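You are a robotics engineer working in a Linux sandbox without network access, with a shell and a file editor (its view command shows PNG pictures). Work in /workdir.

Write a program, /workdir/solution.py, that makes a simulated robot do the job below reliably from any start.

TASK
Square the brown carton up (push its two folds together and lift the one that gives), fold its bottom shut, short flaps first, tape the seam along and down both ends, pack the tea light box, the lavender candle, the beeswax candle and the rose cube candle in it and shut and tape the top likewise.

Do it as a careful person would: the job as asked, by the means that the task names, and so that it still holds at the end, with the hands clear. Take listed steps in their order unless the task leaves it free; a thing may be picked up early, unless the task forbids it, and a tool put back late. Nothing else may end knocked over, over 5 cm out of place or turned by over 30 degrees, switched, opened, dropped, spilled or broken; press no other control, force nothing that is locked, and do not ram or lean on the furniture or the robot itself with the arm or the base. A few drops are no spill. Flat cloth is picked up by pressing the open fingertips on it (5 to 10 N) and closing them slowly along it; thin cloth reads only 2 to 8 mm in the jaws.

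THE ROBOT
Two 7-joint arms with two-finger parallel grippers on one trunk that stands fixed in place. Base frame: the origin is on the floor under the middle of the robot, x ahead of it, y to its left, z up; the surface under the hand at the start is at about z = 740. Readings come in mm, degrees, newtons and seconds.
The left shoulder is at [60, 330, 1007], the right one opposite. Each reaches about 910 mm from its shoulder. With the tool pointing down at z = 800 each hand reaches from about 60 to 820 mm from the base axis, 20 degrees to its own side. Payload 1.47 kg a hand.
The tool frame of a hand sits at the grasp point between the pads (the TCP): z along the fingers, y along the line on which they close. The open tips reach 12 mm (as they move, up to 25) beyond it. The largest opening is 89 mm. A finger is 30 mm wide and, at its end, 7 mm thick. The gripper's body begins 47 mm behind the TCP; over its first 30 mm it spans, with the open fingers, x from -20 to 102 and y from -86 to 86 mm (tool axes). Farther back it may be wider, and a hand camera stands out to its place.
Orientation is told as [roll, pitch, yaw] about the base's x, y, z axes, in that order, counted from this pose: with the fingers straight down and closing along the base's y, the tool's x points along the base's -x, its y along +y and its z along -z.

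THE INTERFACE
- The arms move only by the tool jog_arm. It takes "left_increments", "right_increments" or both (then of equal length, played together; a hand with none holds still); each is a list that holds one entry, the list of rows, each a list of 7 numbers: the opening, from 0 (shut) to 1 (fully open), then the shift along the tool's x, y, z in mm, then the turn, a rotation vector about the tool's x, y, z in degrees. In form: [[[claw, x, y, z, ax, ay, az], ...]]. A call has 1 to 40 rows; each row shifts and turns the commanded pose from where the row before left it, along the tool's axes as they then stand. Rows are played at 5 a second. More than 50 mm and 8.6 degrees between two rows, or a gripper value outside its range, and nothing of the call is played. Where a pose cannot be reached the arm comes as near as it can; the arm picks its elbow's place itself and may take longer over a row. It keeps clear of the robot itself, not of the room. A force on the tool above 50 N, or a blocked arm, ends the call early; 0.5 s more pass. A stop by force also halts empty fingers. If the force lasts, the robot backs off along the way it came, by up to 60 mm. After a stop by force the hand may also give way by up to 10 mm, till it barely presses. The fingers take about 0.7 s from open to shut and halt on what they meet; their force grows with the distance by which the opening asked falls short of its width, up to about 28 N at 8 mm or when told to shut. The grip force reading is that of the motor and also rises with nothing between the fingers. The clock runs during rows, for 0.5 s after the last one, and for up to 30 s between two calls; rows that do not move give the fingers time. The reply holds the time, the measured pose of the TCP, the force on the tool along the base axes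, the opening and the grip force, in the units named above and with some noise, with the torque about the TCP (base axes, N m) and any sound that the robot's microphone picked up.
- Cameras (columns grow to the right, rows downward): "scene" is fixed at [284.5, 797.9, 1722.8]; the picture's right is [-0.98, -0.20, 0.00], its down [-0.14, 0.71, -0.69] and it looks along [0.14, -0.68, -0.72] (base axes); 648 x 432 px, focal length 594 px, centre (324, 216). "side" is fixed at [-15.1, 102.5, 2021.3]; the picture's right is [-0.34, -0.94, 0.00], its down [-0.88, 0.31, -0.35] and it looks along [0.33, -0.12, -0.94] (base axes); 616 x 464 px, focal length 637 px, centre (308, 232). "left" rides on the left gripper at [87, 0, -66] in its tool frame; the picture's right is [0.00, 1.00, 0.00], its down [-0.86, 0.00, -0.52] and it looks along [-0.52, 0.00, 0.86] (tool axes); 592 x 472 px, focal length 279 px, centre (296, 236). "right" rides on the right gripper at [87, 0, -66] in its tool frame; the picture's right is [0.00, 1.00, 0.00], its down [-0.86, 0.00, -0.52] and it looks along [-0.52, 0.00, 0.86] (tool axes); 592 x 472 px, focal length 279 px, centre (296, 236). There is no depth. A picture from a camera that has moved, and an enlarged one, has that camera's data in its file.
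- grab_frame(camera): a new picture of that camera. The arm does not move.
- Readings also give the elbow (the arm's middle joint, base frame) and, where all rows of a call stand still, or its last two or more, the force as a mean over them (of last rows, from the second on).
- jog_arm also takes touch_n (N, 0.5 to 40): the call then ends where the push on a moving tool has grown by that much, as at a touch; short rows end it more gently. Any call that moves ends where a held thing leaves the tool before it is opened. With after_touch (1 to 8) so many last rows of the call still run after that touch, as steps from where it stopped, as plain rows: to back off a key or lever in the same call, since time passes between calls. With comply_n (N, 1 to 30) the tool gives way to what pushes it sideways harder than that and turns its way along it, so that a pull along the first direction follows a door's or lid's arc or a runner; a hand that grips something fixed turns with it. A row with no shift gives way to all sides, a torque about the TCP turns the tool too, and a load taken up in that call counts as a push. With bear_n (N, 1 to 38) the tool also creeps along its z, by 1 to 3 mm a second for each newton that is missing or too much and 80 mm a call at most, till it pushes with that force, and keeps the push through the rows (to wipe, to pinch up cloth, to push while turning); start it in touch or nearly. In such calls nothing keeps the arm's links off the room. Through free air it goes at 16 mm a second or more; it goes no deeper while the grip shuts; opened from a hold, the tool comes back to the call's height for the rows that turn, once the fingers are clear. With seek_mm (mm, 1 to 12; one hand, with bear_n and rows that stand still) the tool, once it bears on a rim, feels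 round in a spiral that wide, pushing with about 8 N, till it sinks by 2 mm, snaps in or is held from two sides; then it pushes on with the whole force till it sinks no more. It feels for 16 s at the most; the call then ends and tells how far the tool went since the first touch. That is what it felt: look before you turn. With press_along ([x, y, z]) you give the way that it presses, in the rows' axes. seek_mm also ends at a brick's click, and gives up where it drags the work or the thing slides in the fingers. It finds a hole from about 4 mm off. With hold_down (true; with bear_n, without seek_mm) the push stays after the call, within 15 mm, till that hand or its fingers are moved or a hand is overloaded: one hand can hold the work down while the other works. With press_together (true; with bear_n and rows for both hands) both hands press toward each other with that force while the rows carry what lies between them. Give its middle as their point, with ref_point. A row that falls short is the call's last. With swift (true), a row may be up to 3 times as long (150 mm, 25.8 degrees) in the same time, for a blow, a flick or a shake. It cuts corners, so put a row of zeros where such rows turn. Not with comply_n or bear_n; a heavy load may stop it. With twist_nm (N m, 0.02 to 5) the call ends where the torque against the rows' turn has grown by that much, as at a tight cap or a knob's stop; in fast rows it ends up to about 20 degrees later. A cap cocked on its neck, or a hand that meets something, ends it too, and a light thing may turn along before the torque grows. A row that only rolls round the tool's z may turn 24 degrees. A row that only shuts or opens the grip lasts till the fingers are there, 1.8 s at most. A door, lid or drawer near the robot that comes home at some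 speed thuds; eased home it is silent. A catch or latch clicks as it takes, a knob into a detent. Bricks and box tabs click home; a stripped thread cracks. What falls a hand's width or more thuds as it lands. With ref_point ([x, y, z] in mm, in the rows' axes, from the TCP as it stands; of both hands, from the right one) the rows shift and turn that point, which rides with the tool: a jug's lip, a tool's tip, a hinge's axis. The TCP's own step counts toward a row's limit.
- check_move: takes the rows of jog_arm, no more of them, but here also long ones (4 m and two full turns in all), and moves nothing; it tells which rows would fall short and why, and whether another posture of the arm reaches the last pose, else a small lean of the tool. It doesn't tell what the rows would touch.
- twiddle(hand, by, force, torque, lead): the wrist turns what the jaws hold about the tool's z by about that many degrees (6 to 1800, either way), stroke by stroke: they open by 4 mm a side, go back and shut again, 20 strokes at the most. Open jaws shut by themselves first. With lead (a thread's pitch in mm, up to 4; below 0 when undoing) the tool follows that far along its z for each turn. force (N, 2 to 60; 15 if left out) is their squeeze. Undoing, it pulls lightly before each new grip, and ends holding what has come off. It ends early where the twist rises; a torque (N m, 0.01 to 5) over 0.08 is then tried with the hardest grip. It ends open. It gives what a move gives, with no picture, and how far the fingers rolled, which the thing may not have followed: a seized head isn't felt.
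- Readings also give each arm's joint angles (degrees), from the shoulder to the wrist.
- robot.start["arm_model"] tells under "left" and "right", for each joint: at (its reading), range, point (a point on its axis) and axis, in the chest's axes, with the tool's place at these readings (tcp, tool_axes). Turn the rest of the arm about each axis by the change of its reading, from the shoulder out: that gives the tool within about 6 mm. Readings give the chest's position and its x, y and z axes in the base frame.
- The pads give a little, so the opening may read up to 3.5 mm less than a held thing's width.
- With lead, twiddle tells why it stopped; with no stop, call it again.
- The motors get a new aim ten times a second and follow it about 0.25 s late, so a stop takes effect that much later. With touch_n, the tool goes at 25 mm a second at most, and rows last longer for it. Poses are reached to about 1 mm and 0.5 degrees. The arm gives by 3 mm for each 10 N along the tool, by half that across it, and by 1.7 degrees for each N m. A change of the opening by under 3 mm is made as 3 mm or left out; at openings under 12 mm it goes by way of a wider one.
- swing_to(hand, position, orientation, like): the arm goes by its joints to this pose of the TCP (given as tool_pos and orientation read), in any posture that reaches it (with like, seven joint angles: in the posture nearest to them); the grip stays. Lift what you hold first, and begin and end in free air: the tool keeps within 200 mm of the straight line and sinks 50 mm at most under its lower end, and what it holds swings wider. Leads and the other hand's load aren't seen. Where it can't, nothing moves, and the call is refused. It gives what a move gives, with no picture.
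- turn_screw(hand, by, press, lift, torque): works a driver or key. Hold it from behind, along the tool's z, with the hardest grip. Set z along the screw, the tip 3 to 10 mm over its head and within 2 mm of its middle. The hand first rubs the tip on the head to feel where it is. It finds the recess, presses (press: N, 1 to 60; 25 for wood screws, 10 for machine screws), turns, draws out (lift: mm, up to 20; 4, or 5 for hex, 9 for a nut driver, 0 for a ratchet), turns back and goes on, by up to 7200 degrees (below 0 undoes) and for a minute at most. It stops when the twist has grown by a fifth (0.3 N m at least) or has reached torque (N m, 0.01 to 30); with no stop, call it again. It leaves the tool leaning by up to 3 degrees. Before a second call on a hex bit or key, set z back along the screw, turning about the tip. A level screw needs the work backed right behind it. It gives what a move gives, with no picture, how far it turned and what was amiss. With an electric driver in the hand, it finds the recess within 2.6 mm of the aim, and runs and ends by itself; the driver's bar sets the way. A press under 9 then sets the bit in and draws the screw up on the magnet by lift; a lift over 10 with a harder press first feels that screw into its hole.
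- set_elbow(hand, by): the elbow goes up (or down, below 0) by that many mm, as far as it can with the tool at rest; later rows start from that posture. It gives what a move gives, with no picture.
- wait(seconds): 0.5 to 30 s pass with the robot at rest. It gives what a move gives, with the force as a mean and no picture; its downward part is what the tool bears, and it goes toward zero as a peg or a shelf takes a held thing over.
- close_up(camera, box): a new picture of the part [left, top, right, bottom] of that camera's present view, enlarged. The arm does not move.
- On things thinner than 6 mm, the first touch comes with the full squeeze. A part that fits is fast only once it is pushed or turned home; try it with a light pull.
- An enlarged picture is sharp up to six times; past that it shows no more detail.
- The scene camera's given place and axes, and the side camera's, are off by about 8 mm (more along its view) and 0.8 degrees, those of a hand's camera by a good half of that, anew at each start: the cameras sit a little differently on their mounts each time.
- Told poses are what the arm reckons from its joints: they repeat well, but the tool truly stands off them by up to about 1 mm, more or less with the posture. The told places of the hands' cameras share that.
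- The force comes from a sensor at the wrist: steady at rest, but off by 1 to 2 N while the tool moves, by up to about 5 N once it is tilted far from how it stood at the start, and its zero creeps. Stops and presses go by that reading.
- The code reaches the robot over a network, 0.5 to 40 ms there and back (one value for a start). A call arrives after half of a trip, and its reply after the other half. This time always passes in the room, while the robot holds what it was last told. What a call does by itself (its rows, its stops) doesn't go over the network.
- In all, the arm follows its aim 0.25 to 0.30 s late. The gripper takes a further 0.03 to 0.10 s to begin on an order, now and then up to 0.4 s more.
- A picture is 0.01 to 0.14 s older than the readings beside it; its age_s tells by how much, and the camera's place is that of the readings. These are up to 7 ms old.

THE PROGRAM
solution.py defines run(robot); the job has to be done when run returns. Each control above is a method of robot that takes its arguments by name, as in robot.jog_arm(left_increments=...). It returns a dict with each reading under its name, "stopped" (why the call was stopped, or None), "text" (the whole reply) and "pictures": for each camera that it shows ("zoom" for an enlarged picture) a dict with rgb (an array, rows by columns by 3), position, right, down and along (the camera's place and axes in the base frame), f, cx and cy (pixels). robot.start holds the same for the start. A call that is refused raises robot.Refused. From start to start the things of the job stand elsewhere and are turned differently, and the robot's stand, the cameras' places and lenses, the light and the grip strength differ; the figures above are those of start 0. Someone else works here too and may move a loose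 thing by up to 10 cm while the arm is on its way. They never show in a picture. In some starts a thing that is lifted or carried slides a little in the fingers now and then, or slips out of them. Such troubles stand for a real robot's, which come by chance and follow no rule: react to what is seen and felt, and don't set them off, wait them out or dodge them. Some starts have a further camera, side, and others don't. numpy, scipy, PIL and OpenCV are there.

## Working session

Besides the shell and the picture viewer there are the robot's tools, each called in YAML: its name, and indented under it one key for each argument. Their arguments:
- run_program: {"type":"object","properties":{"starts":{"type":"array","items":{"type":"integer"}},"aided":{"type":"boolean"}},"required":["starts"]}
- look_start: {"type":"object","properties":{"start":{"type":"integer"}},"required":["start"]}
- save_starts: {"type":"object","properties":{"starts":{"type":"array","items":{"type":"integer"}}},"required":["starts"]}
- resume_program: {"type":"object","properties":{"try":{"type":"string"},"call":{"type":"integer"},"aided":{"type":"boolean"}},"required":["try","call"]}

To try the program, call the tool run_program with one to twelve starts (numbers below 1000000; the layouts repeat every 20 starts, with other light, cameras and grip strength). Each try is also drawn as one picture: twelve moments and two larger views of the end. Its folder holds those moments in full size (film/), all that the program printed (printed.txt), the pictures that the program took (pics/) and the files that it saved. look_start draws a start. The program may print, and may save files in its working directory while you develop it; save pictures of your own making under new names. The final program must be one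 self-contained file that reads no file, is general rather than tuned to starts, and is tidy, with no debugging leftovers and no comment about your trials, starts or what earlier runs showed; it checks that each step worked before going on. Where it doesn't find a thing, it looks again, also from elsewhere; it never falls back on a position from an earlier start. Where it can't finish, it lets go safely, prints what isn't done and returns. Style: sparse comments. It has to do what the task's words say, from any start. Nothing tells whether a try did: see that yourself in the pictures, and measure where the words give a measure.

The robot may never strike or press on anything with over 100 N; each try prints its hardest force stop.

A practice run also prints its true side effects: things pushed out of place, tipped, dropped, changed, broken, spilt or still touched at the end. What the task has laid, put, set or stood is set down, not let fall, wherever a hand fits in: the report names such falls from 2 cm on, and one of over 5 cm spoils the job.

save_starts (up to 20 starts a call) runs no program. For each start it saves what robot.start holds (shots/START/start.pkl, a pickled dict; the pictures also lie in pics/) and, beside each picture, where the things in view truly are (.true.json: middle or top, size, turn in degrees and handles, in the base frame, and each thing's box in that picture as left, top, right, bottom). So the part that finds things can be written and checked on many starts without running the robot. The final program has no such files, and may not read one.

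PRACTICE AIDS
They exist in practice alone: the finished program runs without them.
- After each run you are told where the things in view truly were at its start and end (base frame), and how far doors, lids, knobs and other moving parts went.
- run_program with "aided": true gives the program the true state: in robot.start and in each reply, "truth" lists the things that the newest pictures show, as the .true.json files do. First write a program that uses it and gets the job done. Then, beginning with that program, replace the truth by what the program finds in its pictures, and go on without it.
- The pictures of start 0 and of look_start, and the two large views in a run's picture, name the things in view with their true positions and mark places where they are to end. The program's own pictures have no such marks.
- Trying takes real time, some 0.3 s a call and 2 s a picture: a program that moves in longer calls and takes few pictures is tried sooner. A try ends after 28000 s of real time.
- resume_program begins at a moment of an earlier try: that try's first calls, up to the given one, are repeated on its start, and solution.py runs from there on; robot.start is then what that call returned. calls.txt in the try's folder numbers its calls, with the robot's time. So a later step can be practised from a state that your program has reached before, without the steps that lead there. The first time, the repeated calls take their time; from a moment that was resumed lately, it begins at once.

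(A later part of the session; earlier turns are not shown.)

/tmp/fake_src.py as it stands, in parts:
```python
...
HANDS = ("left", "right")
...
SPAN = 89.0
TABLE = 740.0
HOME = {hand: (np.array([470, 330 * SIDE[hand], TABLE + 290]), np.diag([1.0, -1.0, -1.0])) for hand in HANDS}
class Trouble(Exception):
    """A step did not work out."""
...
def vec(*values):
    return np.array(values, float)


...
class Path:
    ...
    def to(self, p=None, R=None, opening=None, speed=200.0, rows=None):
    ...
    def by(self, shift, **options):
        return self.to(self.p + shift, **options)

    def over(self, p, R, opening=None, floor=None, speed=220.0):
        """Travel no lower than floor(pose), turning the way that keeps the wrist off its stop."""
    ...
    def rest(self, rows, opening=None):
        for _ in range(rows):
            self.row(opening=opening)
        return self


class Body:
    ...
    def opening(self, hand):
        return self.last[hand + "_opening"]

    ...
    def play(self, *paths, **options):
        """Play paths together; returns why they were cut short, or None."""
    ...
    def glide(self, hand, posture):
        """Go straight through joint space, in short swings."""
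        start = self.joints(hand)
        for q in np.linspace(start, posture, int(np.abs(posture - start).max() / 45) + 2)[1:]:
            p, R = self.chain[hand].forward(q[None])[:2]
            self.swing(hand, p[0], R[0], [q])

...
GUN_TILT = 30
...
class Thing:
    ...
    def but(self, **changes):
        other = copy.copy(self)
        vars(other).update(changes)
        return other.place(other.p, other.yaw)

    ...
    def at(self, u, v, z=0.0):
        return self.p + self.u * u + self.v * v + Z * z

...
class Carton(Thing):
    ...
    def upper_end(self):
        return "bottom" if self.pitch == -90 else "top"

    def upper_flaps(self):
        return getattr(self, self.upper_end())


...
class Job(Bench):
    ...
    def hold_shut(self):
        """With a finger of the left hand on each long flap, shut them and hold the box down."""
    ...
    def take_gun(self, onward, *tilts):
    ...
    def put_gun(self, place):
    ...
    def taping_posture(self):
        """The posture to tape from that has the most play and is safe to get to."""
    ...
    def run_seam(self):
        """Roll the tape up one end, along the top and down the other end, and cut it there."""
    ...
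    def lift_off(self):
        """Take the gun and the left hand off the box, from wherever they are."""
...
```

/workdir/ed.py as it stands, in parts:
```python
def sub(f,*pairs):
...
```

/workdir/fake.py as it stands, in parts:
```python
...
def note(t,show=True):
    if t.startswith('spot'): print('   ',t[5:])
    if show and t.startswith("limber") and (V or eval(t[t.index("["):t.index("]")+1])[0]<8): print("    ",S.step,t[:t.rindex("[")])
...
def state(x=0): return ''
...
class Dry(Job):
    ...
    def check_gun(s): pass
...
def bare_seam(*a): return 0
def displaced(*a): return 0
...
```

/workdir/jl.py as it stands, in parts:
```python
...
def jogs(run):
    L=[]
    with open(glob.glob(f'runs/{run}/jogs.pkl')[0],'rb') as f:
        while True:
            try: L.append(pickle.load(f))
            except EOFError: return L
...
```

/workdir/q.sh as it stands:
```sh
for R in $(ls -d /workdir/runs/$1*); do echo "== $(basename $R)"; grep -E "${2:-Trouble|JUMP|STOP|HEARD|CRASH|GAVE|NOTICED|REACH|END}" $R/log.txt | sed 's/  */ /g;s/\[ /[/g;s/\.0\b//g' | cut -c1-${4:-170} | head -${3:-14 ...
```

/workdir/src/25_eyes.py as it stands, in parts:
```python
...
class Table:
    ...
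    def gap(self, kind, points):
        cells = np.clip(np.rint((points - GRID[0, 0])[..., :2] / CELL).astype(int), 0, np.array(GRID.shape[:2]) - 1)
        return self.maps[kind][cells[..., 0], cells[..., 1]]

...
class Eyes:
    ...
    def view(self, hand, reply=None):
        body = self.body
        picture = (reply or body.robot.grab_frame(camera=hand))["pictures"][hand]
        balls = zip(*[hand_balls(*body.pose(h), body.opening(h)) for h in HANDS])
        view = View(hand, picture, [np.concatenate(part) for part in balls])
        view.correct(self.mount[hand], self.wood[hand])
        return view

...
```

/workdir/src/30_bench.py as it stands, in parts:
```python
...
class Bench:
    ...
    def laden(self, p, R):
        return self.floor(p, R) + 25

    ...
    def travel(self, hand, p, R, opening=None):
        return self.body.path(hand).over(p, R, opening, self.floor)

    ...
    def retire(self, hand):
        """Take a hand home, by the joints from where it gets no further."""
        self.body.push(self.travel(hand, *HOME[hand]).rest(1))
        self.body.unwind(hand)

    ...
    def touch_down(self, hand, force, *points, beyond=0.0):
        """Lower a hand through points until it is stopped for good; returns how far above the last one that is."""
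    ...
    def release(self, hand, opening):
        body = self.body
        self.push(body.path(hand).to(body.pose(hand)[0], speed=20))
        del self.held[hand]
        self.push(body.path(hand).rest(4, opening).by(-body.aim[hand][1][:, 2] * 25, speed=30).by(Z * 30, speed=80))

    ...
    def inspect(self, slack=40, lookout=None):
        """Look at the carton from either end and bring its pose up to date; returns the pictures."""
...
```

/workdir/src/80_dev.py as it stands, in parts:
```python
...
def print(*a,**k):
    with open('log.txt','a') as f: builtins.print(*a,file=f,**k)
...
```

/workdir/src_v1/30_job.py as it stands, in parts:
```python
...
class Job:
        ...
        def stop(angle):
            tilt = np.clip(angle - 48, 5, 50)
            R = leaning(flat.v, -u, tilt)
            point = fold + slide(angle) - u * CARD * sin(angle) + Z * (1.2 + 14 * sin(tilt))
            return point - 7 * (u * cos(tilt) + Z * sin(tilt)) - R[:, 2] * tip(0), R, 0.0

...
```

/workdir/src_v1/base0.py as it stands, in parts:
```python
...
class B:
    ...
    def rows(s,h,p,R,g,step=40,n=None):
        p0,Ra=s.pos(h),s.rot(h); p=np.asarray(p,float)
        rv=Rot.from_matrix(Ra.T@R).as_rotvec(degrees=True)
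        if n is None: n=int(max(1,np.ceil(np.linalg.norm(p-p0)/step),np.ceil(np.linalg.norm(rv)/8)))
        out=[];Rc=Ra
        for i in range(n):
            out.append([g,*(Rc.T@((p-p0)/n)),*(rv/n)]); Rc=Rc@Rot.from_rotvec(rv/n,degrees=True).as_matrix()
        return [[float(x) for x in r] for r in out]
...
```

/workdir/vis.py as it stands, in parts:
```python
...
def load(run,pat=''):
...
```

```bash
cd /workdir && cat jl.py; python3 - <<'EOF'
import pickle,numpy as np
np.set_printoptions(precision=0,suppress=True,linewidth=220)
J=[]
with open('runs/058_start76/jogs.pkl','rb') as f:
    while True:
        try: J.append(pickle.load(f))
        except EOFError: break
for c,name,k,r,st in J:
    t=r['time']
    if 1085<t<1112 or 1255<t or 966<t<984 or 1139<t<1156:
        g=[x for x in r.get('truth',[]) if x['name']=='red tape gun']
        print(c,f'{t:.0f}',name,st[-3:],np.array(r['right_tool_pos']),np.array(r['right_orientation']),np.array(r['right_wrist_force']),r['right_opening'],r['right_gripper_force'],np.array(r['right_joint angles']),(g[0]['centre'],g[0]['yaw'],g[0]['tilt']) if g else '',(r['stopped'] or '')[:50],r.get('heard') or '')
EOF
grep -n "gun\|station" runs/058_start76/log.txt | head -24 | cut -c1-160; ls runs/058_start76 | tail -32 | tr '\n' ' '
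```

```text
from flip import *
def jogs(run):
    L=[]
    with open(glob.glob(f'runs/{run}/jogs.pkl')[0],'rb') as f:
        while True:
            try: L.append(pickle.load(f))
            except EOFError: return L
def pose(r,h): return vec(*r[h+'_tool_pos']),Rotation.from_euler('xyz',r[h+'_orientation'],degrees=True).as_matrix()@DOWN
if __name__=='__main__':
  L=jogs(sys.argv[1]); thr=float(sys.argv[2])
  for (_,_,_,a,_),(n,name,k,b,w) in zip(L,L[1:]):
    for h in sys.argv[3:] or HANDS:
        if h+'_increments' not in k: continue
        q=np.array([a[h+'_joint angles']]); p,R=[x[0] for x in C[h].forward(q)[:2]]; m=99
        for row in np.array(k[h+'_increments'][0]):
            p,R=p+R@row[1:4],R@from_rotvec(row[4:]); q,pl=C[h].solve(p,R,q,3); m=min(m,pl[0])
        t=np.array(b[h+'_joint angles'])
        if np.abs(t-q).max()>thr: print(n,w[1:2],h,t,t-q[0],int(m),terms(C[h],t),vec(*b[h+'_elbow']))
486 969 jog_arm ['grasp', 'push', 'push'] [ 796. -381.  858.] [   0.   30. -142.] [ 1. -0. -0.] 50.0 0.1 [-12.  47.   5.  75.  28.  41. -65.] ([822.0, -340.0, 769.0], 39.0, 0)  
488 971 jog_arm ['grasp', 'push', 'push'] [ 798. -382.  808.] [   0.   30. -142.] [ 1. -0. -0.] 50.0 0.1 [-12.  52.   6.  74.  28.  37. -68.] ([822.0, -340.0, 769.0], 39.0, 0)  
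489 972 wait ['take_gun', 'grasp', 'touch_down'] [ 798. -382.  809.] [   0.   30. -142.] [ 1. -1. -0.] 50.0 0.0 [-12.  52.   6.  74.  28.  37. -68.] ([822.0, -340.0, 769.0], 39.0, 0)  
490 974 jog_arm ['take_gun', 'grasp', 'touch_down'] [ 798. -382.  769.] [   0.   30. -142.] [ 1. -0. -0.] 50.0 0.1 [-13.  56.   8.  74.  29.  33. -70.] ([822.0, -340.0, 769.0], 39.0, 0)  
491 976 jog_arm ['grasp', 'push', 'push'] [ 798. -382.  769.] [   0.   30. -141.] [ 1.  0. -0.] 22.0 28.1 [-13.  56.   8.  74.  29.  33. -70.] ([823.0, -340.0, 769.0], 39.0, 0)  
492 978 jog_arm ['grasp', 'push', 'push'] [ 798. -382.  839.] [   0.   30. -142.] [ 1. -0. -4.] 22.0 27.6 [-13.  49.   6.  74.  27.  40. -66.] ([823.0, -341.0, 838.0], 38.0, 2)  
493 982 jog_arm ['tape', 'push', 'push'] [ 620. -422. 1110.] [   0.   30. -142.] [ 1. -0. -4.] 22.0 27.7 [-22.   3.   4.  97.  27.  64. -65.] ([645.0, -380.0, 1108.0], 38.0, 2)  
494 983 swing_to ['attempt', 'tape'] [ 553. -429. 1219.] [ 36.  -3. -95.] [ 1. -0. -4.] 22.0 28.0 [ 12. -21. -19. 110.  -9.  54. -91.] ([558.0, -393.0, 1185.0], 61.0, 52)  
555 1086 jog_arm ['roll', 'push', 'push'] [ 574. -291. 1124.] [ 18. -57.   5.] [ 1.  0. -4.] 22.0 28.5 [  82.  -71.  -64.  134.  -80.   39. -144.] ([579.0, -299.0, 1074.0], 96.0, 93)  
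556 1090 jog_arm ['park', 'push', 'push'] [ 574. -291. 1124.] [ 18. -57.   5.] [ 1.  0. -4.] 22.0 27.9 [  82.  -71.  -64.  134.  -80.   38. -144.] ([579.0, -299.0, 1074.0], 96.0, 93)  
557 1091 swing_to ['attempt', 'tape'] [ 532. -429. 1240.] [ 39. -35. -57.] [ 1.  0. -4.] 22.0 27.9 [  46.  -46.  -41.  122.  -43.   46. -118.] ([527.0, -416.0, 1191.0], 83.0, 79)  
558 1092 wait ['attempt', 'tape'] [ 532. -429. 1240.] [ 39. -35. -57.] [ 1.  0. -4.] 22.0 27.9 [  47.  -46.  -41.  122.  -43.   46. -118.] ([527.0, -416.0, 1191.0], 83.0, 79)  
559 1094 swing_to ['attempt', 'tape'] [ 547. -419. 1223.] [ 35.  -2. -94.] [ 1. -0. -4.] 22.0 28.5 [ 13. -22. -19. 110.  -8.  56. -91.] ([551.0, -381.0, 1190.0], 63.0, 50)  
560 1095 wait ['attempt', 'tape'] [ 547. -418. 1223.] [ 35.  -3. -94.] [ 1.  0. -4.] 22.0 28.3 [ 13. -22. -18. 110.  -9.  56. -91.] ([551.0, -381.0, 1189.0], 63.0, 51)  
561 1097 swing_to ['attempt', 'tape'] [ 620. -422. 1110.] [  -0.   29. -141.] [ 1.  0. -4.] 22.0 27.4 [-12.   4.  -6.  97.  27.  65. -65.] ([647.0, -378.0, 1104.0], 39.0, 9)  
562 1098 wait ['attempt', 'tape'] [ 620. -422. 1110.] [   0.   30. -141.] [ 1.  0. -4.] 22.0 27.5 [-12.   3.  -6.  97.  28.  65. -66.] ([647.0, -378.0, 1104.0], 39.0, 8)  
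563 1102 jog_arm ['put_gun', 'push', 'push'] [ 795. -384.  843.] [   0.   31. -142.] [ 1. -0. -4.] 22.0 27.4 [ -9.  48.   0.  76.  36.  40. -72.] ([823.0, -340.0, 839.0], 38.0, 7)  
565 1104 jog_arm ['put_gun', 'push', 'push'] [ 797. -383.  814.] [   0.   36. -141.] [1. 0. 0.] 0.0 19.2 [-13.  50.   6.  79.  42.  33. -80.] ([823.0, -339.0, 769.0], 53.0, 0) stopped in row 5 (right hand): the held thing left 
566 1105 wait ['put_gun', 'push', 'push'] [ 797. -384.  814.] [   0.   36. -141.] [ 1.  0. -0.] 0.0 19.5 [-13.  50.   6.  79.  42.  33. -80.] ([823.0, -339.0, 769.0], 53.0, 0)  
567 1106 jog_arm ['put_gun', 'push', 'push'] [ 798. -384.  813.] [   1.   38. -141.] [-5.  0. 21.] 0.0 21.8 [-15.  50.   8.  79.  43.  31. -83.] ([824.0, -339.0, 769.0], 53.0, 0)  
568 1108 jog_arm ['take_stock', 'retire', 'push'] [ 798. -384.  813.] [   1.   38. -141.] [-5.  0. 21.] 0.0 22.2 [-15.  50.   8.  79.  43.  31. -83.] ([824.0, -339.0, 769.0], 53.0, 0)  
569 1111 jog_arm ['take_stock', 'retire', 'push'] [ 470. -329. 1031.] [  0.   0. 180.] [ 1. -0. -0.] 0.0 19.7 [  6. -14.  -5. 121.  -1.  73.   2.]   
570 1112 swing_to ['attempt', 'take_stock', 'retire'] [ 470. -330. 1031.] [  0.   0. 180.] [ 1.  0. -0.] 0.0 19.4 [  1. -13.  -1. 120.  -0.  73.   0.]   
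589 1141 jog_arm ['grasp', 'push', 'push'] [ 808. -386.  859.] [  -0.   30. -129.] [ 0. -0. -0.] 49.7 0.1 [-14.  55.   6.  59.  27.  55. -76.] ([822.0, -339.0, 769.0], 52.0, 0)  
591 1142 jog_arm ['grasp', 'push', 'push'] [ 808. -386.  809.] [  -0.   30. -128.] [ 1. -0.  0.] 49.7 0.0 [-14.  60.   7.  59.  28.  51. -79.] ([822.0, -339.0, 769.0], 52.0, 0)  
592 1144 wait ['take_gun', 'grasp', 'touch_down'] [ 808. -386.  809.] [  -0.   30. -128.] [ 1. -0. -0.] 49.7 0.2 [-14.  60.   7.  59.  28.  51. -79.] ([822.0, -339.0, 769.0], 52.0, 0)  
593 1146 jog_arm ['take_gun', 'grasp', 'touch_down'] [ 808. -386.  770.] [  -0.   30. -128.] [ 1. -0. -0.] 49.7 0.0 [-14.  64.   7.  58.  28.  48. -81.] ([822.0, -339.0, 769.0], 52.0, 0)  
594 1148 jog_arm ['grasp', 'push', 'push'] [ 808. -386.  769.] [   0.   30. -128.] [ 0. -0. -0.] 22.0 27.8 [-14.  64.   7.  58.  28.  48. -81.] ([823.0, -340.0, 769.0], 52.0, 0)  
595 1150 jog_arm ['grasp', 'push', 'push'] [ 808. -386.  839.] [  -0.   30. -128.] [ 1. -0. -5.] 22.0 28.3 [-15.  57.   7.  59.  27.  53. -77.] ([822.0, -340.0, 839.0], 52.0, 1)  
596 1154 jog_arm ['tape', 'push', 'push'] [ 621. -420. 1110.] [  -0.   30. -128.] [ 1.  0. -4.] 22.0 27.8 [-25.   8.   6.  90.  29.  74. -78.] ([635.0, -373.0, 1110.0], 52.0, 1)  
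597 1155 swing_to ['attempt', 'tape'] [ 552. -436. 1218.] [ 31.  -7. -90.] [ 1. -0. -4.] 22.0 27.9 [ 10. -17. -18. 105.  -7.  60. -99.] ([550.0, -401.0, 1184.0], 72.0, 49)  
655 1257 jog_arm ['park', 'push', 'push'] [ 575. -293. 1120.] [ 20. -61.   2.] [ 1. -0. -4.] 22.0 28.1 [  82.  -75.  -66.  136.  -89.   36. -139.] ([581.0, -301.0, 1072.0], 97.0, 92)  
656 1258 swing_to ['attempt', 'tape'] [ 527. -465. 1246.] [ 36. -40. -58.] [ 1. -0. -4.] 22.0 27.4 [  45.  -46.  -41.  121.  -49.   48. -119.] ([521.0, -456.0, 1199.0], 86.0, 78)  
657 1260 wait ['attempt', 'tape'] [ 527. -466. 1246.] [ 36. -40. -58.] [ 1. -0. -4.] 22.0 27.6 [  45.  -46.  -41.  121.  -49.   48. -119.] ([521.0, -456.0, 1199.0], 86.0, 78)  
658 1261 swing_to ['attempt', 'tape'] [ 541. -440. 1228.] [ 31.  -9. -90.] [ 1. -0. -3.] 22.0 27.8 [ 10. -19. -18. 105. -10.  61. -98.] ([538.0, -406.0, 1193.0], 71.0, 50)  
659 1262 wait ['attempt', 'tape'] [ 541. -440. 1227.] [ 31.  -9. -90.] [ 1. -0. -4.] 22.0 27.2 [ 11. -19. -18. 105. -10.  61. -98.] ([538.0, -406.0, 1193.0], 71.0, 49)  
660 1264 swing_to ['attempt', 'tape'] [ 620. -419. 1109.] [  -1.   30. -128.] [ 1. -0. -4.] 22.0 27.4 [-24.   9.   4.  90.  29.  74. -78.] ([635.0, -372.0, 1108.0], 52.0, 2)  
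661 1265 wait ['attempt', 'tape'] [ 621. -419. 1110.] [  -0.   30. -128.] [ 1. -0. -4.] 22.0 28.1 [-24.   8.   4.  90.  29.  74. -78.] ([636.0, -372.0, 1108.0], 52.0, 2)  
662 1268 jog_arm ['put_gun', 'push', 'push'] [ 808. -386.  842.] [   0.   27. -128.] [ 1. -0. -4.] 22.0 27.5 [-13.  58.   6.  56.  24.  56. -75.] ([823.0, -339.0, 839.0], 52.0, 5)  
664 1270 jog_arm ['put_gun', 'push', 'push'] [ 810. -387.  815.] [   0.   31. -128.] [ 1.  0. -0.] 21.6 0.8 [-16.  59.   9.  60.  27.  50. -80.] ([826.0, -343.0, 769.0], 65.0, 0) stopped in row 5 (right hand): the force on the to 
665 1271 wait ['put_gun', 'push', 'push'] [ 810. -387.  814.] [   0.   31. -128.] [ 0. -0. -0.] 21.2 0.1 [-16.  59.   9.  60.  27.  50. -80.] ([826.0, -343.0, 769.0], 65.0, 0)  
666 1272 jog_arm ['give_up', 'retire', 'push'] [ 810. -387.  815.] [   0.   31. -128.] [ 1.  0. -0.] 21.2 0.0 [-16.  59.   9.  60.  27.  50. -80.] ([826.0, -343.0, 769.0], 65.0, 0)  
667 1275 jog_arm ['give_up', 'push', 'push'] [ 809. -388. 1027.] [   1.   32. -128.] [ 1. -0.  0.] 0.0 20.4 [-14.  62.   8.  21.  20.  82. -64.] ([826.0, -343.0, 769.0], 65.0, 0)  
668 1276 wait ['give_up', 'push', 'push'] [ 809. -388. 1027.] [   1.   32. -128.] [ 1. -0.  0.] 0.0 20.5 [-14.  62.   8.  21.  20.  82. -64.] ([826.0, -343.0, 769.0], 65.0, 0)  
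669 1277 wait ['give_up', 'push', 'push'] [ 809. -388. 1027.] [   1.   32. -128.] [ 1. -0.  0.] 0.0 20.1 [-14.  62.   8.  21.  20.  82. -64.] ([826.0, -343.0, 769.0], 65.0, 0)  
670 1278 wait [] [ 809. -388. 1027.] [   1.   32. -128.] [ 1. -0.  0.] 0.0 20.2 [-14.  62.   8.  21.  20.  82. -64.] ([826.0, -343.0, 769.0], 65.0, 0)  
2:  24 station [505. -95.] box [ 631.5 -191.1] -52
39: 369 see gun 0.91 2 err [ 0.9 -0.4] 0.0
41: 390 gun grip [42.   0.9 33.4] 30.8 0.34 1.00 150
45: 409 gun grip [42.6  0.4 32.7] 31.1 0.34 1.00 151
50: 451 gun grip [42.5  0.9 31.1] 29.6 0.19 1.00 143
55: 498 gun grip [39.9  1.7 26.6] 42.5 0.19 1.00 127
57: 508 gun down err [-0.3  1.7] -1.0
92: 778 found gun [85.3] err [-1.   1.3] -1.0 stale
113: 969 see gun 0.91 3 err [0.5 0.2] -0.5
115: 990 gun grip [44.9  0.3 31.7] 34.2 0.41 1.00 179
119:1010 gun grip [45.1  0.5 31.7] 34.5 0.36 1.00 181
125:1053 gun grip [44.7  0.9 32. ] 31.4 0.24 1.00 154
130:1102 gun grip [43.7  1.1 29. ] 37.2 0.22 1.00 155
133:Trouble: the gun has slipped out of the fingers
135:1127 found gun [85.5] err [-3.7  0.6] -1.5 stale
136:1141 see gun 0.87 3 err [ 1.3 -0.5] 0.0
138:1161 gun grip [46.9  0.5 30.5] 29.6 0.28 1.00 153
142:1180 gun grip [47.3  0.2 30.2] 29.9 0.32 1.00 154
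147:1220 gun grip [47.1  0.8 31.7] 27.2 0.27 1.00 135
152:1268 gun grip [46.   1.4 29.4] 32.0 0.12 1.00 140
158:Trouble: the gun has slipped out of the fingers
v072_pack_grasp_left.png v073_pack_convey_left.png v074_pack_pack_left.png v075_fold_short_inspect_left.png v076_fold_short_inspect_right.png v077_fold_short_inspect_left.png v078_fold_short_inspect_right.png v079_fold_long_inspect_left.png v080_fold_long_inspect_right.png v081_fold_long_inspect_left.png v082_fold_long_inspect_right.png v083_tape_grasp_right.png v084_tape_check_gun_right.png v085_tape_hold_shut_left.png v086_tape_check_gun_right.png v087_tape_check_gun_right.png v088_tape_check_gun_right.png v089_take_stock_scan_left.png v090_take_stock_scan_right.png v091_take_stock_scan_left.png v092_take_stock_scan_right.png v093_take_stock_scan_left.png v094_take_stock_scan_right.png v095_take_stock_scan_left.png v096_take_stock_scan_right.png v097_tape_grasp_right.png v098_tape_check_gun_right.png v099_tape_hold_shut_left.png v100_tape_check_gun_right.png v101_tape_check_gun_right.png v102_tape_check_gun_right.png views.pkl 
```

View /workdir/runs/058_start76/film.png

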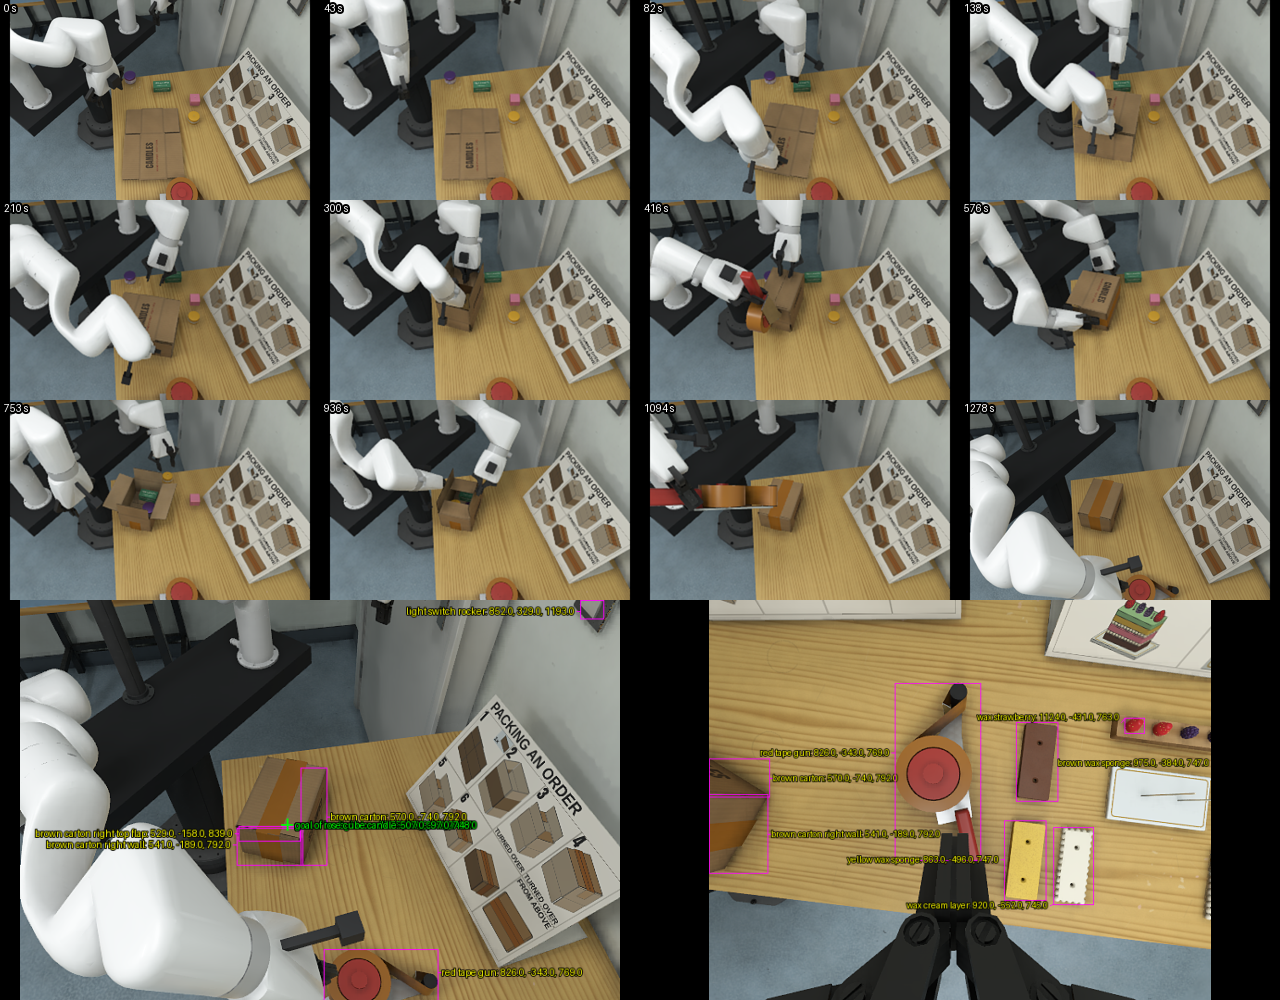

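```bash
cd /workdir && python3 - <<'EOF'
import pickle,glob,numpy as np,collections
low=collections.defaultdict(list); ev=[]
for fn in sorted(glob.glob('runs/05[5-8]*/jogs.pkl')):
    J=[]
    with open(fn,'rb') as f:
        while True:
            try: J.append(pickle.load(f))
            except EOFError: break
    cmd={'left':1,'right':1}
    for c,name,k,r,st in J:
        for h in cmd:
            if h+'_increments' in k: cmd[h]=k[h+'_increments'][0][-1][0]
            o=r[h+'_opening']
            if o-cmd[h]*89>2.0 and o>15 and ('convey' in st or ('tape' in st or 'shift_gun' in st) and h=='right'):
                low[int(round(o/5)*5)].append((r[h+'_gripper_force'],fn[5:16],c))
        s=r['stopped'] or ''
        if 'left the tool' in s and not ('tape' in st and 'left hand' in s): ev.append((fn[5:16],int(r['time']),st[-5:-2]))
for k,v in sorted(low.items()): print(k,len(v),sorted(v)[:5])
for e in ev: print(e)
EOF
grep -n "body.push\|\.held\|taken_at" src/[1-4]*.py
```

```text
20 5772 [(0.1, '058_start76', 665), (0.8, '058_start76', 664), (19.1, '056_start54', 295), (19.3, '056_start54', 330), (19.3, '056_start54', 584)]
25 80 [(19.4, '056_start54', 597), (19.5, '056_start54', 593), (19.7, '056_start54', 320), (19.7, '056_start54', 321), (19.7, '056_start54', 565)]
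40 509 [(6.2, '056_start54', 163), (6.2, '056_start54', 418), (6.2, '056_start54', 422), (6.2, '056_start54', 423), (6.3, '056_start54', 425)]
45 547 [(15.0, '056_start43', 425), (15.0, '056_start43', 426), (15.0, '056_start43', 429), (15.1, '056_start43', 421), (15.1, '056_start43', 427)]
50 391 [(5.0, '056_start54', 483), (5.0, '057_start62', 359), (5.1, '057_start62', 355), (5.1, '058_start73', 376), (5.1, '058_start73', 377)]
55 438 [(14.3, '058_start69', 60), (14.4, '058_start69', 61), (14.6, '058_start69', 55), (14.6, '058_start69', 59), (14.7, '058_start69', 50)]
('055_start50', 178, ['attempt', 'square'])
('055_start53', 136, ['attempt', 'square'])
('055_start55', 215, ['square', 'slide_flat', 'both'])
('055_start55', 290, ['attempt', 'square'])
('056_start40', 130, ['square', 'slide_flat', 'both'])
('056_start40', 203, ['attempt', 'square'])
('056_start41', 128, ['square', 'slide_flat', 'both'])
('056_start41', 199, ['attempt', 'square'])
('056_start43', 175, ['square', 'slide_flat', 'both'])
('056_start43', 260, ['attempt', 'square'])
('056_start43', 838, ['pack', 'convey', 'grasp'])
('056_start45', 87, ['square', 'slide_flat', 'both'])
('056_start45', 162, ['attempt', 'square'])
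('056_start46', 175, ['attempt', 'square'])
('056_start47', 103, ['attempt', 'square'])
('056_start49', 170, ['attempt', 'square'])
('056_start52', 140, ['attempt', 'square'])
('056_start54', 142, ['attempt', 'square'])
('056_start59', 206, ['attempt', 'square'])
('056_start59', 804, ['pack', 'convey', 'grasp'])
('056_start71', 174, ['attempt', 'square'])
('056_start71', 223, ['shift_good', 'convey', 'grasp'])
('056_start71', 738, ['pack', 'convey', 'grasp'])
('056_start71', 911, ['pack', 'convey', 'grasp'])
('057_start57', 195, ['attempt', 'square'])
('057_start62', 137, ['attempt', 'square'])
('057_start63', 156, ['square', 'slide_flat', 'both'])
('057_start63', 230, ['attempt', 'square'])
('057_start63', 788, ['pack', 'convey', 'grasp'])
('057_start67', 107, ['attempt', 'square'])
('057_start68', 142, ['attempt', 'square'])
('057_start70', 172, ['attempt', 'square'])
('057_start71', 87, ['shift_good', 'convey', 'grasp'])
('057_start71', 221, ['attempt', 'square'])
('057_start73', 141, ['attempt', 'square'])
('057_start74', 142, ['attempt', 'square'])
('057_start75', 120, ['square', 'slide_flat', 'both'])
('057_start75', 197, ['attempt', 'square'])
('057_start76', 67, ['square', 'slide_flat', 'both'])
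('057_start76', 152, ['attempt', 'square'])
('057_start78', 185, ['attempt', 'square'])
('058_start60', 199, ['attempt', 'square'])
('058_start61', 99, ['square', 'slide_flat', 'both'])
('058_start61', 189, ['attempt', 'square'])
('058_start63', 203, ['attempt', 'square'])
('058_start63', 820, ['attempt', 'pack', 'convey'])
('058_start64', 143, ['attempt', 'square'])
('058_start65', 149, ['attempt', 'square'])
('058_start66', 176, ['attempt', 'square'])
('058_start69', 178, ['attempt', 'square'])
('058_start72', 141, ['attempt', 'square'])
('058_start73', 141, ['attempt', 'square'])
('058_start76', 67, ['square', 'slide_flat', 'both'])
('058_start76', 141, ['attempt', 'square'])
('058_start76', 1104, ['attempt', 'tape', 'put_gun'])
src/30_bench.py:22:        self.held, self.taken, self.taken_at, self.doubts = {}, None, None, []
src/30_bench.py:44:        stopped = self.body.push(*paths, **options)
src/30_bench.py:45:        for hand, width in list(self.held.items()):
src/30_bench.py:47:                del self.held[hand]
src/30_bench.py:79:        self.body.push(self.travel(hand, *HOME[hand]).rest(1))
src/30_bench.py:116:        self.held[hand], self.taken, self.taken_at = width, thing, (p, R)
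src/30_bench.py:139:        del self.held[hand]
src/40_job.py:43:                if self.held:
src/40_job.py:49:        for hand in sorted(HANDS, key=lambda hand: hand in self.held):
src/40_job.py:51:                if hand in self.held:
src/40_job.py:52:                    p, R = self.taken_at
src/40_job.py:55:                    self.release(hand, self.held[hand] + 20)
src/40_job.py:519:        self.body.push(self.body.path("left").by(Z * 12, speed=15).by(Z * 15 + self.box.v * 10))
src/40_job.py:540:            if self.held:
src/40_job.py:596:            if self.held:
```

```bash
cd /workdir && python3 - <<'EOF'
import pickle,numpy as np
np.set_printoptions(precision=0,suppress=True,linewidth=220)
def show(run,a,b,h,n):
    with open(f'runs/{run}/jogs.pkl','rb') as f:
        while True:
            try: c,name,k,r,st=pickle.load(f)
            except EOFError: break
            if a<r['time']<b:
                g=[x for x in r.get('truth',[]) if x['name']==n]
                print(c,f"{r['time']:.1f}",name,st[-4:-2],np.array(r[h+'_tool_pos']),r[h+'_opening'],r[h+'_gripper_force'],(g[0]['centre'],g[0]['yaw'],g[0]['tilt']) if g else '',(r['stopped'] or '')[:50],r.get('heard') or '')
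show('058_start63',812,826,'left','beeswax candle'); print()
show('057_start63',783,792,'left','beeswax candle')
EOF
cat ed.py
```

```text
418 812.2 jog_arm ['convey', 'grasp'] [575. 114. 819.] 66.0 0.1 ([578.0, 112.0, 757.0], 141.0, 0)  
419 813.3 wait ['pack', 'convey'] [575. 114. 820.] 66.0 0.1 ([578.0, 112.0, 757.0], 141.0, 0)  
420 815.6 jog_arm ['pack', 'convey'] [575. 113. 779.] 66.0 0.1 ([578.0, 112.0, 757.0], 141.0, 0)  
421 817.5 jog_arm ['convey', 'grasp'] [575. 112. 779.] 49.2 18.2 ([578.0, 112.0, 758.0], 140.0, 0)  
422 819.5 jog_arm ['convey', 'grasp'] [575. 111. 849.] 49.2 18.4 ([578.0, 112.0, 827.0], 140.0, 0)  
423 820.9 jog_arm ['pack', 'convey'] [564.  93. 954.] 46.0 0.1 ([581.0, 110.0, 757.0], 139.0, 0) stopped in row 5 (left hand): the held thing left  thud
424 821.9 wait ['pack', 'convey'] [564.  93. 954.] 46.0 0.1 ([581.0, 110.0, 757.0], 139.0, 0)  
425 825.2 jog_arm ['pack', 'convey'] [ 432. -137.  973.] 46.0 0.0 ([581.0, 110.0, 757.0], 139.0, 0)  

400 784.5 jog_arm ['pack', 'convey'] [240.  80. 778.] 75.2 0.1 ([578.0, 112.0, 757.0], 141.0, 0)  
401 786.3 jog_arm ['convey', 'grasp'] [240.  80. 778.] 57.2 18.5 ([578.0, 112.0, 757.0], 141.0, 0)  
402 788.3 jog_arm ['convey', 'grasp'] [240.  80. 848.] 53.2 0.0 ([578.0, 112.0, 757.0], 141.0, 0) stopped in row 7 (left hand): the held thing left  
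403 789.4 wait ['convey', 'grasp'] [240.  80. 848.] 53.2 0.1 ([578.0, 112.0, 757.0], 141.0, 0)  
404 790.5 jog_arm ['convey', 'grasp'] [240.  81. 848.] 53.2 0.0 ([578.0, 112.0, 757.0], 141.0, 0)  
def sub(f,*pairs):
    import glob
    f=glob.glob(f'/workdir/src/{f}*.py')[0] if f[0].isdigit() else f; s=open(f).read()
    for a,b in zip(pairs[::2],pairs[1::2]):
        if isinstance(a,tuple):
            i=s.index(a[0]); k=s.index(a[1],i) if a[1] else len(s); s=s[:i]+b+s[k:]
        else:
            assert s.count(a)==1,(s.count(a),a)
            s=s.replace(a,b)
    open(f,'w').write(s)
```

```bash
cd /workdir && rm -rf src_v3 && cp -r src src_v3 && cat > t.py <<'EOF'
from ed import sub
sub('10',('''    def push(self, *paths, **options):
        """Like play''','    def astray'),'',
'''class OutOfReach(Trouble):
    pass
''','''class OutOfReach(Trouble):
    pass


class Slipped(Trouble):
    pass
''',
'''    def joints(self, hand):''','''    def grips(self, hand, width):
        return self.opening(hand) > width - 2.5 and self.last[hand + "_gripper_force"] > 1.5

    def joints(self, hand):''')
sub('30',('    def push(self, *paths, **options):','    def travel'),'''    def play(self, *paths, **options):
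        stopped = self.body.play(*paths, **options)
        for hand, width in list(self.held.items()):
            if not self.body.grips(hand, width):
                del self.held[hand]
                self.body.play(self.body.path(hand).rest(3, width + 9))
                raise Slipped(f"the {self.taken.name} has slipped out of the fingers")
        return stopped

    def drive(self, *paths, **options):
        """Like play, but a contact that ends on the way is no reason to stop."""
        while True:
            stopped = self.play(*paths, **options)
            if not stopped or "left the tool" not in stopped:
                return stopped
            done = min(self.body.played, len(paths[0].rows) - 1)
            for path in paths:
                p, R, grip = path.rows[done]
                path.rows = self.body.path(path.hand).to(p, R, grip * SPAN, rows=3).rows + path.rows[done + 1:]

    def push(self, *paths, **options):
        stopped = self.drive(*paths, **options)
        if stopped:
            raise Trouble(stopped)

''','        self.body.push(self.travel(hand, *HOME[hand]).rest(1))','        self.drive(self.travel(hand, *HOME[hand]).rest(1))',
'touched = body.play(path.to(points[-1]','touched = self.play(path.to(points[-1]',
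'''    def bear(self''','''    def put_back(self):
        """Set whatever is still held down where it was taken."""
        for hand, width in list(self.held.items()):
            p, R = self.taken_at

            def floor(q, axes):
                return max(self.laden(q, axes), p[2] + min(1.5 * np.linalg.norm((q - p)[:2]), 340))

            self.retire(OTHER[hand])
            self.push(self.body.path(hand).over(p + Z * 60, R, floor=floor, speed=120).rest(1))
            self.touch_down(hand, 3, p, beyond=7)
            self.release(hand, width + 20)

    def bear(self''',
'''        else:
            for hand in sorted(HANDS, key=lambda hand: -body.aim[hand][0][2]):
''','''        else:
            self.put_back()
            for hand in sorted(HANDS, key=lambda hand: -body.aim[hand][0][2]):
''')
sub('10','''SHOULDER =''','''OTHER = {"left": "right", "right": "left"}
SHOULDER =''')
sub('40','''                if self.held:
                    break
''','',('''        for hand in sorted(HANDS, key=lambda hand: hand in self.held):''','            except (Trouble'),'''        for action in (self.put_back, *[functools.partial(self.retire, hand) for hand in HANDS]):
            try:
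                action()
''','self.body.push(self.body.path("left").by(Z * 12','self.drive(self.body.path("left").by(Z * 12',
'body.path("left" if hand == "right" else "right")','body.path(OTHER[hand])',
('''        def deliver(points, R, leeway):''','        grips = ['),'''        def lower(points, leeway):
            self.push(body.path(hand).to(points[0], speed=120).rest(1))
            height = self.touch_down(hand, 2.5, *points[1:], beyond=6)
            if height > 8:
                self.push(body.path(hand).by(Z * 2 + nudge, speed=15))
                height = self.touch_down(hand, 6, *[point + nudge for point in points[1:]], beyond=6)
            note(f"down {good.name} {height:.1f} {body.opening(hand)}")
            if height > leeway:
                raise Trouble(f"the {good.name} does not go down into its place")
            self.release(hand, width + 9)

        def deliver(points, R, leeway):
            self.push(body.path(hand).over(points[0], R, floor=self.laden, speed=160).rest(2))
            if not self.box.gap(points[-1]) and displaced(self.box, self.eyes.view(hand)):
                raise Trouble("the carton is not where it was")
            try:
                lower(points[1:], leeway)
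            except Slipped as trouble:
                print("Trouble:", trouble)
            self.push(body.path(hand).by(Z * (points[0] - body.aim[hand][0]), speed=120).rest(2))

''',
('''    def tape(self):''','    # ------------------------------------------------------------ the goods'),'''    def taped(self):
        return min(self.box.upper_flaps()) == 90 and bare_seam(self.box, self.inspect()) <= 18

    def tape(self):
        body, box, gun = self.body, self.box, self.loose["gun"]
        if self.taped():
            return
        aloft = vec(np.clip(gun.at(48, 0)[0], 540, 620), min(gun.at(48, 0)[1], -420), TABLE + 370)
        self.take_gun(aloft, GUN_TILT)
        self.push(body.path("right").to(aloft, speed=120).rest(2))
        posture = body.joints("right")
        try:
            body.glide("right", self.taping_posture())
            try:
                self.check_gun()
                self.hold_shut()
                self.run_seam()
                setattr(box, box.upper_end(), (90, 90, 90, 90))
            finally:
                self.lift_off()
        finally:
            body.glide("right", posture)
            if self.held:
                self.put_gun(gun.but())
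        if not self.taped():
            self.pressure += 0.25
            raise Trouble("the tape does not cover the seam and its ends")
        note(f"taped {state(True)}")

''')
EOF
python3 t.py && grep -n "def grasp" -A18 src/30_bench.py | tail -8; cat fake.py | head -70; cat dry.sh; sh q.sh 058 "down (tea|lav|bee|rose)" 12 40 | tr '\n' ' ' | sed 's/== /\n/g; s/ down//g'
```

```text
131-            raise Trouble(f"the {thing.name} is not between the fingers")
132-        self.held[hand], self.taken, self.taken_at = width, thing, (p, R)
133-        away = level(heading(p - self.box.p)) * 20 * (self.box.gap(thing.outline()).min() < 12)
134-        self.push(body.path(hand).by(Z * 5, speed=25).by(away + Z * 5, speed=30).by(Z * 60, speed=80).rest(1))
135-
136-    def touch_down(self, hand, force, *points, beyond=0.0):
137-        """Lower a hand through points until it is stopped for good; returns how far above the last one that is."""
138-        body, height = self.body, np.inf
"""Offline dry run: kinematics only."""
import sys,glob,pickle,json,time,builtins
src=''.join(open(f).read() for f in sorted(glob.glob('/workdir/src/[1-7]*.py')))
src=src.replace('beside(-5, *rises)','beside(-2, *rises)').replace('-12, 12)','0, 0)')
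open('/tmp/fake_src.py','w').write(src); exec(compile(src,'/tmp/fake_src.py','exec'))
np.set_printoptions(precision=0,suppress=True,linewidth=200)
V=len(sys.argv)<3
def note(t,show=True):
    if t.startswith('spot'): print('   ',t[5:])
    if show and t.startswith("limber") and (V or eval(t[t.index("["):t.index("]")+1])[0]<8): print("    ",S.step,t[:t.rindex("[")])
def error(x): return ''
def state(x=0): return ''
def gun_true(j): return ''
NAMES={'tea':'tea light box','lavender':'lavender candle','beeswax':'beeswax candle','rose':'rose cube candle','gun':'red tape gun','carton':'brown carton'}
class S: step=''; m={}; w={}
def low(k,v):
    if v<S.m.get(k,1e9): S.m[k]=v; S.w[k]=([f.name for f in __import__('traceback').extract_stack() if hasattr(Job,f.name) or f.name=='glide'],dict(S.r.q))
class Fake:
    class Refused(Exception): pass
    def __init__(s,n):
        s.start=pickle.load(open(f'shots/{n}/start.pkl','rb')); s.t=0; ch=np.array(s.start['chest position'])
        s.c={h:Chain(s.start['arm_model'][h],ch) for h in HANDS}; s.q={h:np.array(s.start[h+'_joint angles']) for h in HANDS}
        s.o={h:89. for h in HANDS}; s.aim={h:s.fk(h) for h in HANDS}; s.start.update(s.reply()); s.j=None
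    def fk(s,h): p,R=s.c[h].forward(s.q[h][None])[:2]; return p[0],R[0]
    def reply(s):
        r=dict(time=s.t,stopped=None)
        for h in HANDS:
            p,R=s.fk(h); r.update({h+'_tool_pos':p,h+'_orientation':Rotation.from_matrix(R@DOWN).as_euler('xyz',degrees=True),h+'_wrist_force':np.zeros(3),h+'_opening':s.o[h],h+'_joint angles':s.q[h]})
        return r
    def watch(s):
        L=[]
        for h in HANDS:
            p,R,J,_=s.c[h].forward(s.q[h][None]); B,r=hand_balls(p[0],R[0],s.o[h]); A=np.vstack([np.linspace(J[0,1],J[0,3],5),np.linspace(J[0,3],J[0,5],7)])
            L.append((np.vstack([B,A]),np.r_[r,np.full(12,50)])); B,r=L[-1]
            lf=s.leaf.distance(B)-r; low('leaf',lf.min())
            if s.j and s.j.table:
                for t in s.j.loose.values():
                    if t is not s.j.taken and t is not getattr(s.j,'target',0): low('thing',(t.distance(B)-r).min())
        low('arms',(cdist(L[0][0],L[1][0])-L[0][1][:,None]-L[1][1]).min())
    def jog_arm(s,**k):
        n=max(len(v[0]) for a,v in k.items() if a.endswith('increments'))
        for i in range(n):
            for h in HANDS:
                if h+'_increments' in k:
                    row=np.array(k[h+'_increments'][0][i]); p,R=s.aim[h]
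                    assert np.linalg.norm(row[1:4])<=50 and np.linalg.norm(row[4:])<=8.6,row
                    s.aim[h]=p+R@row[1:4],R@from_rotvec(row[4:]); s.o[h]=row[0]*SPAN
                    if getattr(s,'w',None) and s.w[0]==h: s.o[h]=max(s.o[h],s.w[1])
                    if np.abs(row[1:]).max()>1e-6:
                        Q,pl=s.c[h].solve(*s.aim[h],s.q[h][None],3); dq=np.abs(Q[0]-s.q[h]).max(); s.q[h]=Q[0]; low(h,pl[0])
                        if V and pl[0]<0: print('       bad',h,int(pl[0]),s.aim[h][0],Q[0],terms(s.c[h],Q[0]),int(dq),[f.name for f in __import__('traceback').extract_stack()][-7:-4])
            if i%2==0: s.watch()
        s.t+=n/5+.5; return s.reply()
    def wait(s,seconds): s.t+=seconds+.5; return s.reply()
    def swing_to(s,hand,position,orientation,like):
        q0=s.q[hand]
        for q in np.linspace(q0,like,6): s.q[hand]=q; s.watch()
        s.aim[hand]=s.fk(hand); s.t+=3; return s.reply()
class Dry(Job):
    def survey(s,*things):
        s.scan(SURVEY) if [s.body.unwind(h) for h in HANDS] else 0
        if s.table is None:
            for x in things:
                t=s.T[NAMES[x.name]]; x.place(t['centre'],t['yaw'])
                if x.name=='gun': x.place(x.at(-93.3,-16.8),x.yaw)
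                if x.name=='carton': x.place(x.at(65,0),x.yaw)
    def inspect(s,slack=0,lookout=None):
        s.push(*[s.travel(h,*(lookout or s.overlook)(h)).rest(2) for h in HANDS]); s.looked=s.body.last
    def follow(s,t,v,k): return t.but()
    def feel_table(s,h): return 0
export OMP_NUM_THREADS=1; cd /workdir; (python3 fake.py $1 > /tmp/a 2>&1 & python3 fake.py $2 > /tmp/b 2>&1; wait; cat /tmp/a /tmp/b | sed 's/  */ /g;s/\[ /[/g;s/\.\([] ]\)/\1/g;s/ the / /g' | cut -c1-130 | tr '\n' ';' | sed 's/==/\n==/g')

058_start60  96 lavender -0.7 56.8  258 rose 0.5 44.1  748 tea 0.9 41.6  791 lavender 2.3 56.8  831 beeswax -0.3 49.2  872 rose 0.3 44.1 
058_start61  239 rose 0.2 44  346 beeswax -0 49.1  815 tea -0.1 41.6  854 lavender 1.5 56.7  894 beeswax 0.1 49.1  937 rose 0.4 44 
058_start63  96 tea 0.2 41.5  260 rose -0.5 44  754 tea -0.1 41.5  793 lavender 3 56.8  884 beeswax 0.5 49.2  925 rose 0.8 44 
058_start64  65 lavender 0.7 56.9  665 tea 2.9 41.5  707 lavender 3.2 56.9  750 beeswax 4 48.8  792 rose 1.1 43.9 
058_start65  72 tea 12.9 41.1  211 beeswax 1 49.2  280 lavender -0.2 57  760 tea 3.6 41.4  802 lavender 3.9 56.2  897 beeswax -0.2 49.2  938 rose 6.2 44 
058_start66  95 lavender -0.2 56.7  239 rose 0.1 44.1  737 tea 3.2 41.6  774 lavender 2.6 56.7  815 beeswax -0.3 48.7  860 rose 3.1 44.1 
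058_start69  63 tea 0 41.6  104 lavender 9 57.3  701 tea 0 41.6  741 lavender 2.3 56.8  781 beeswax 0.1 49.2  822 rose 0.4 43.9 
058_start72  64 tea -0.8 41.2  199 rose 0.4 43.9  694 tea -0.2 41.2  736 lavender 0.9 57.2  776 beeswax -0.5 48.8  817 rose 0.9 43.9 
058_start73  666 tea 0 41.6  709 lavender 3.6 56.8  755 beeswax 0.8 49.2  797 rose 0.9 44 
058_start76  198 tea -0.5 41.8  671 tea -0.3 41.8  713 lavender 3.4 57.2  749 beeswax 0.4 49  814 beeswax 0.7 49.3  856 rose 0.5 43.9 
```

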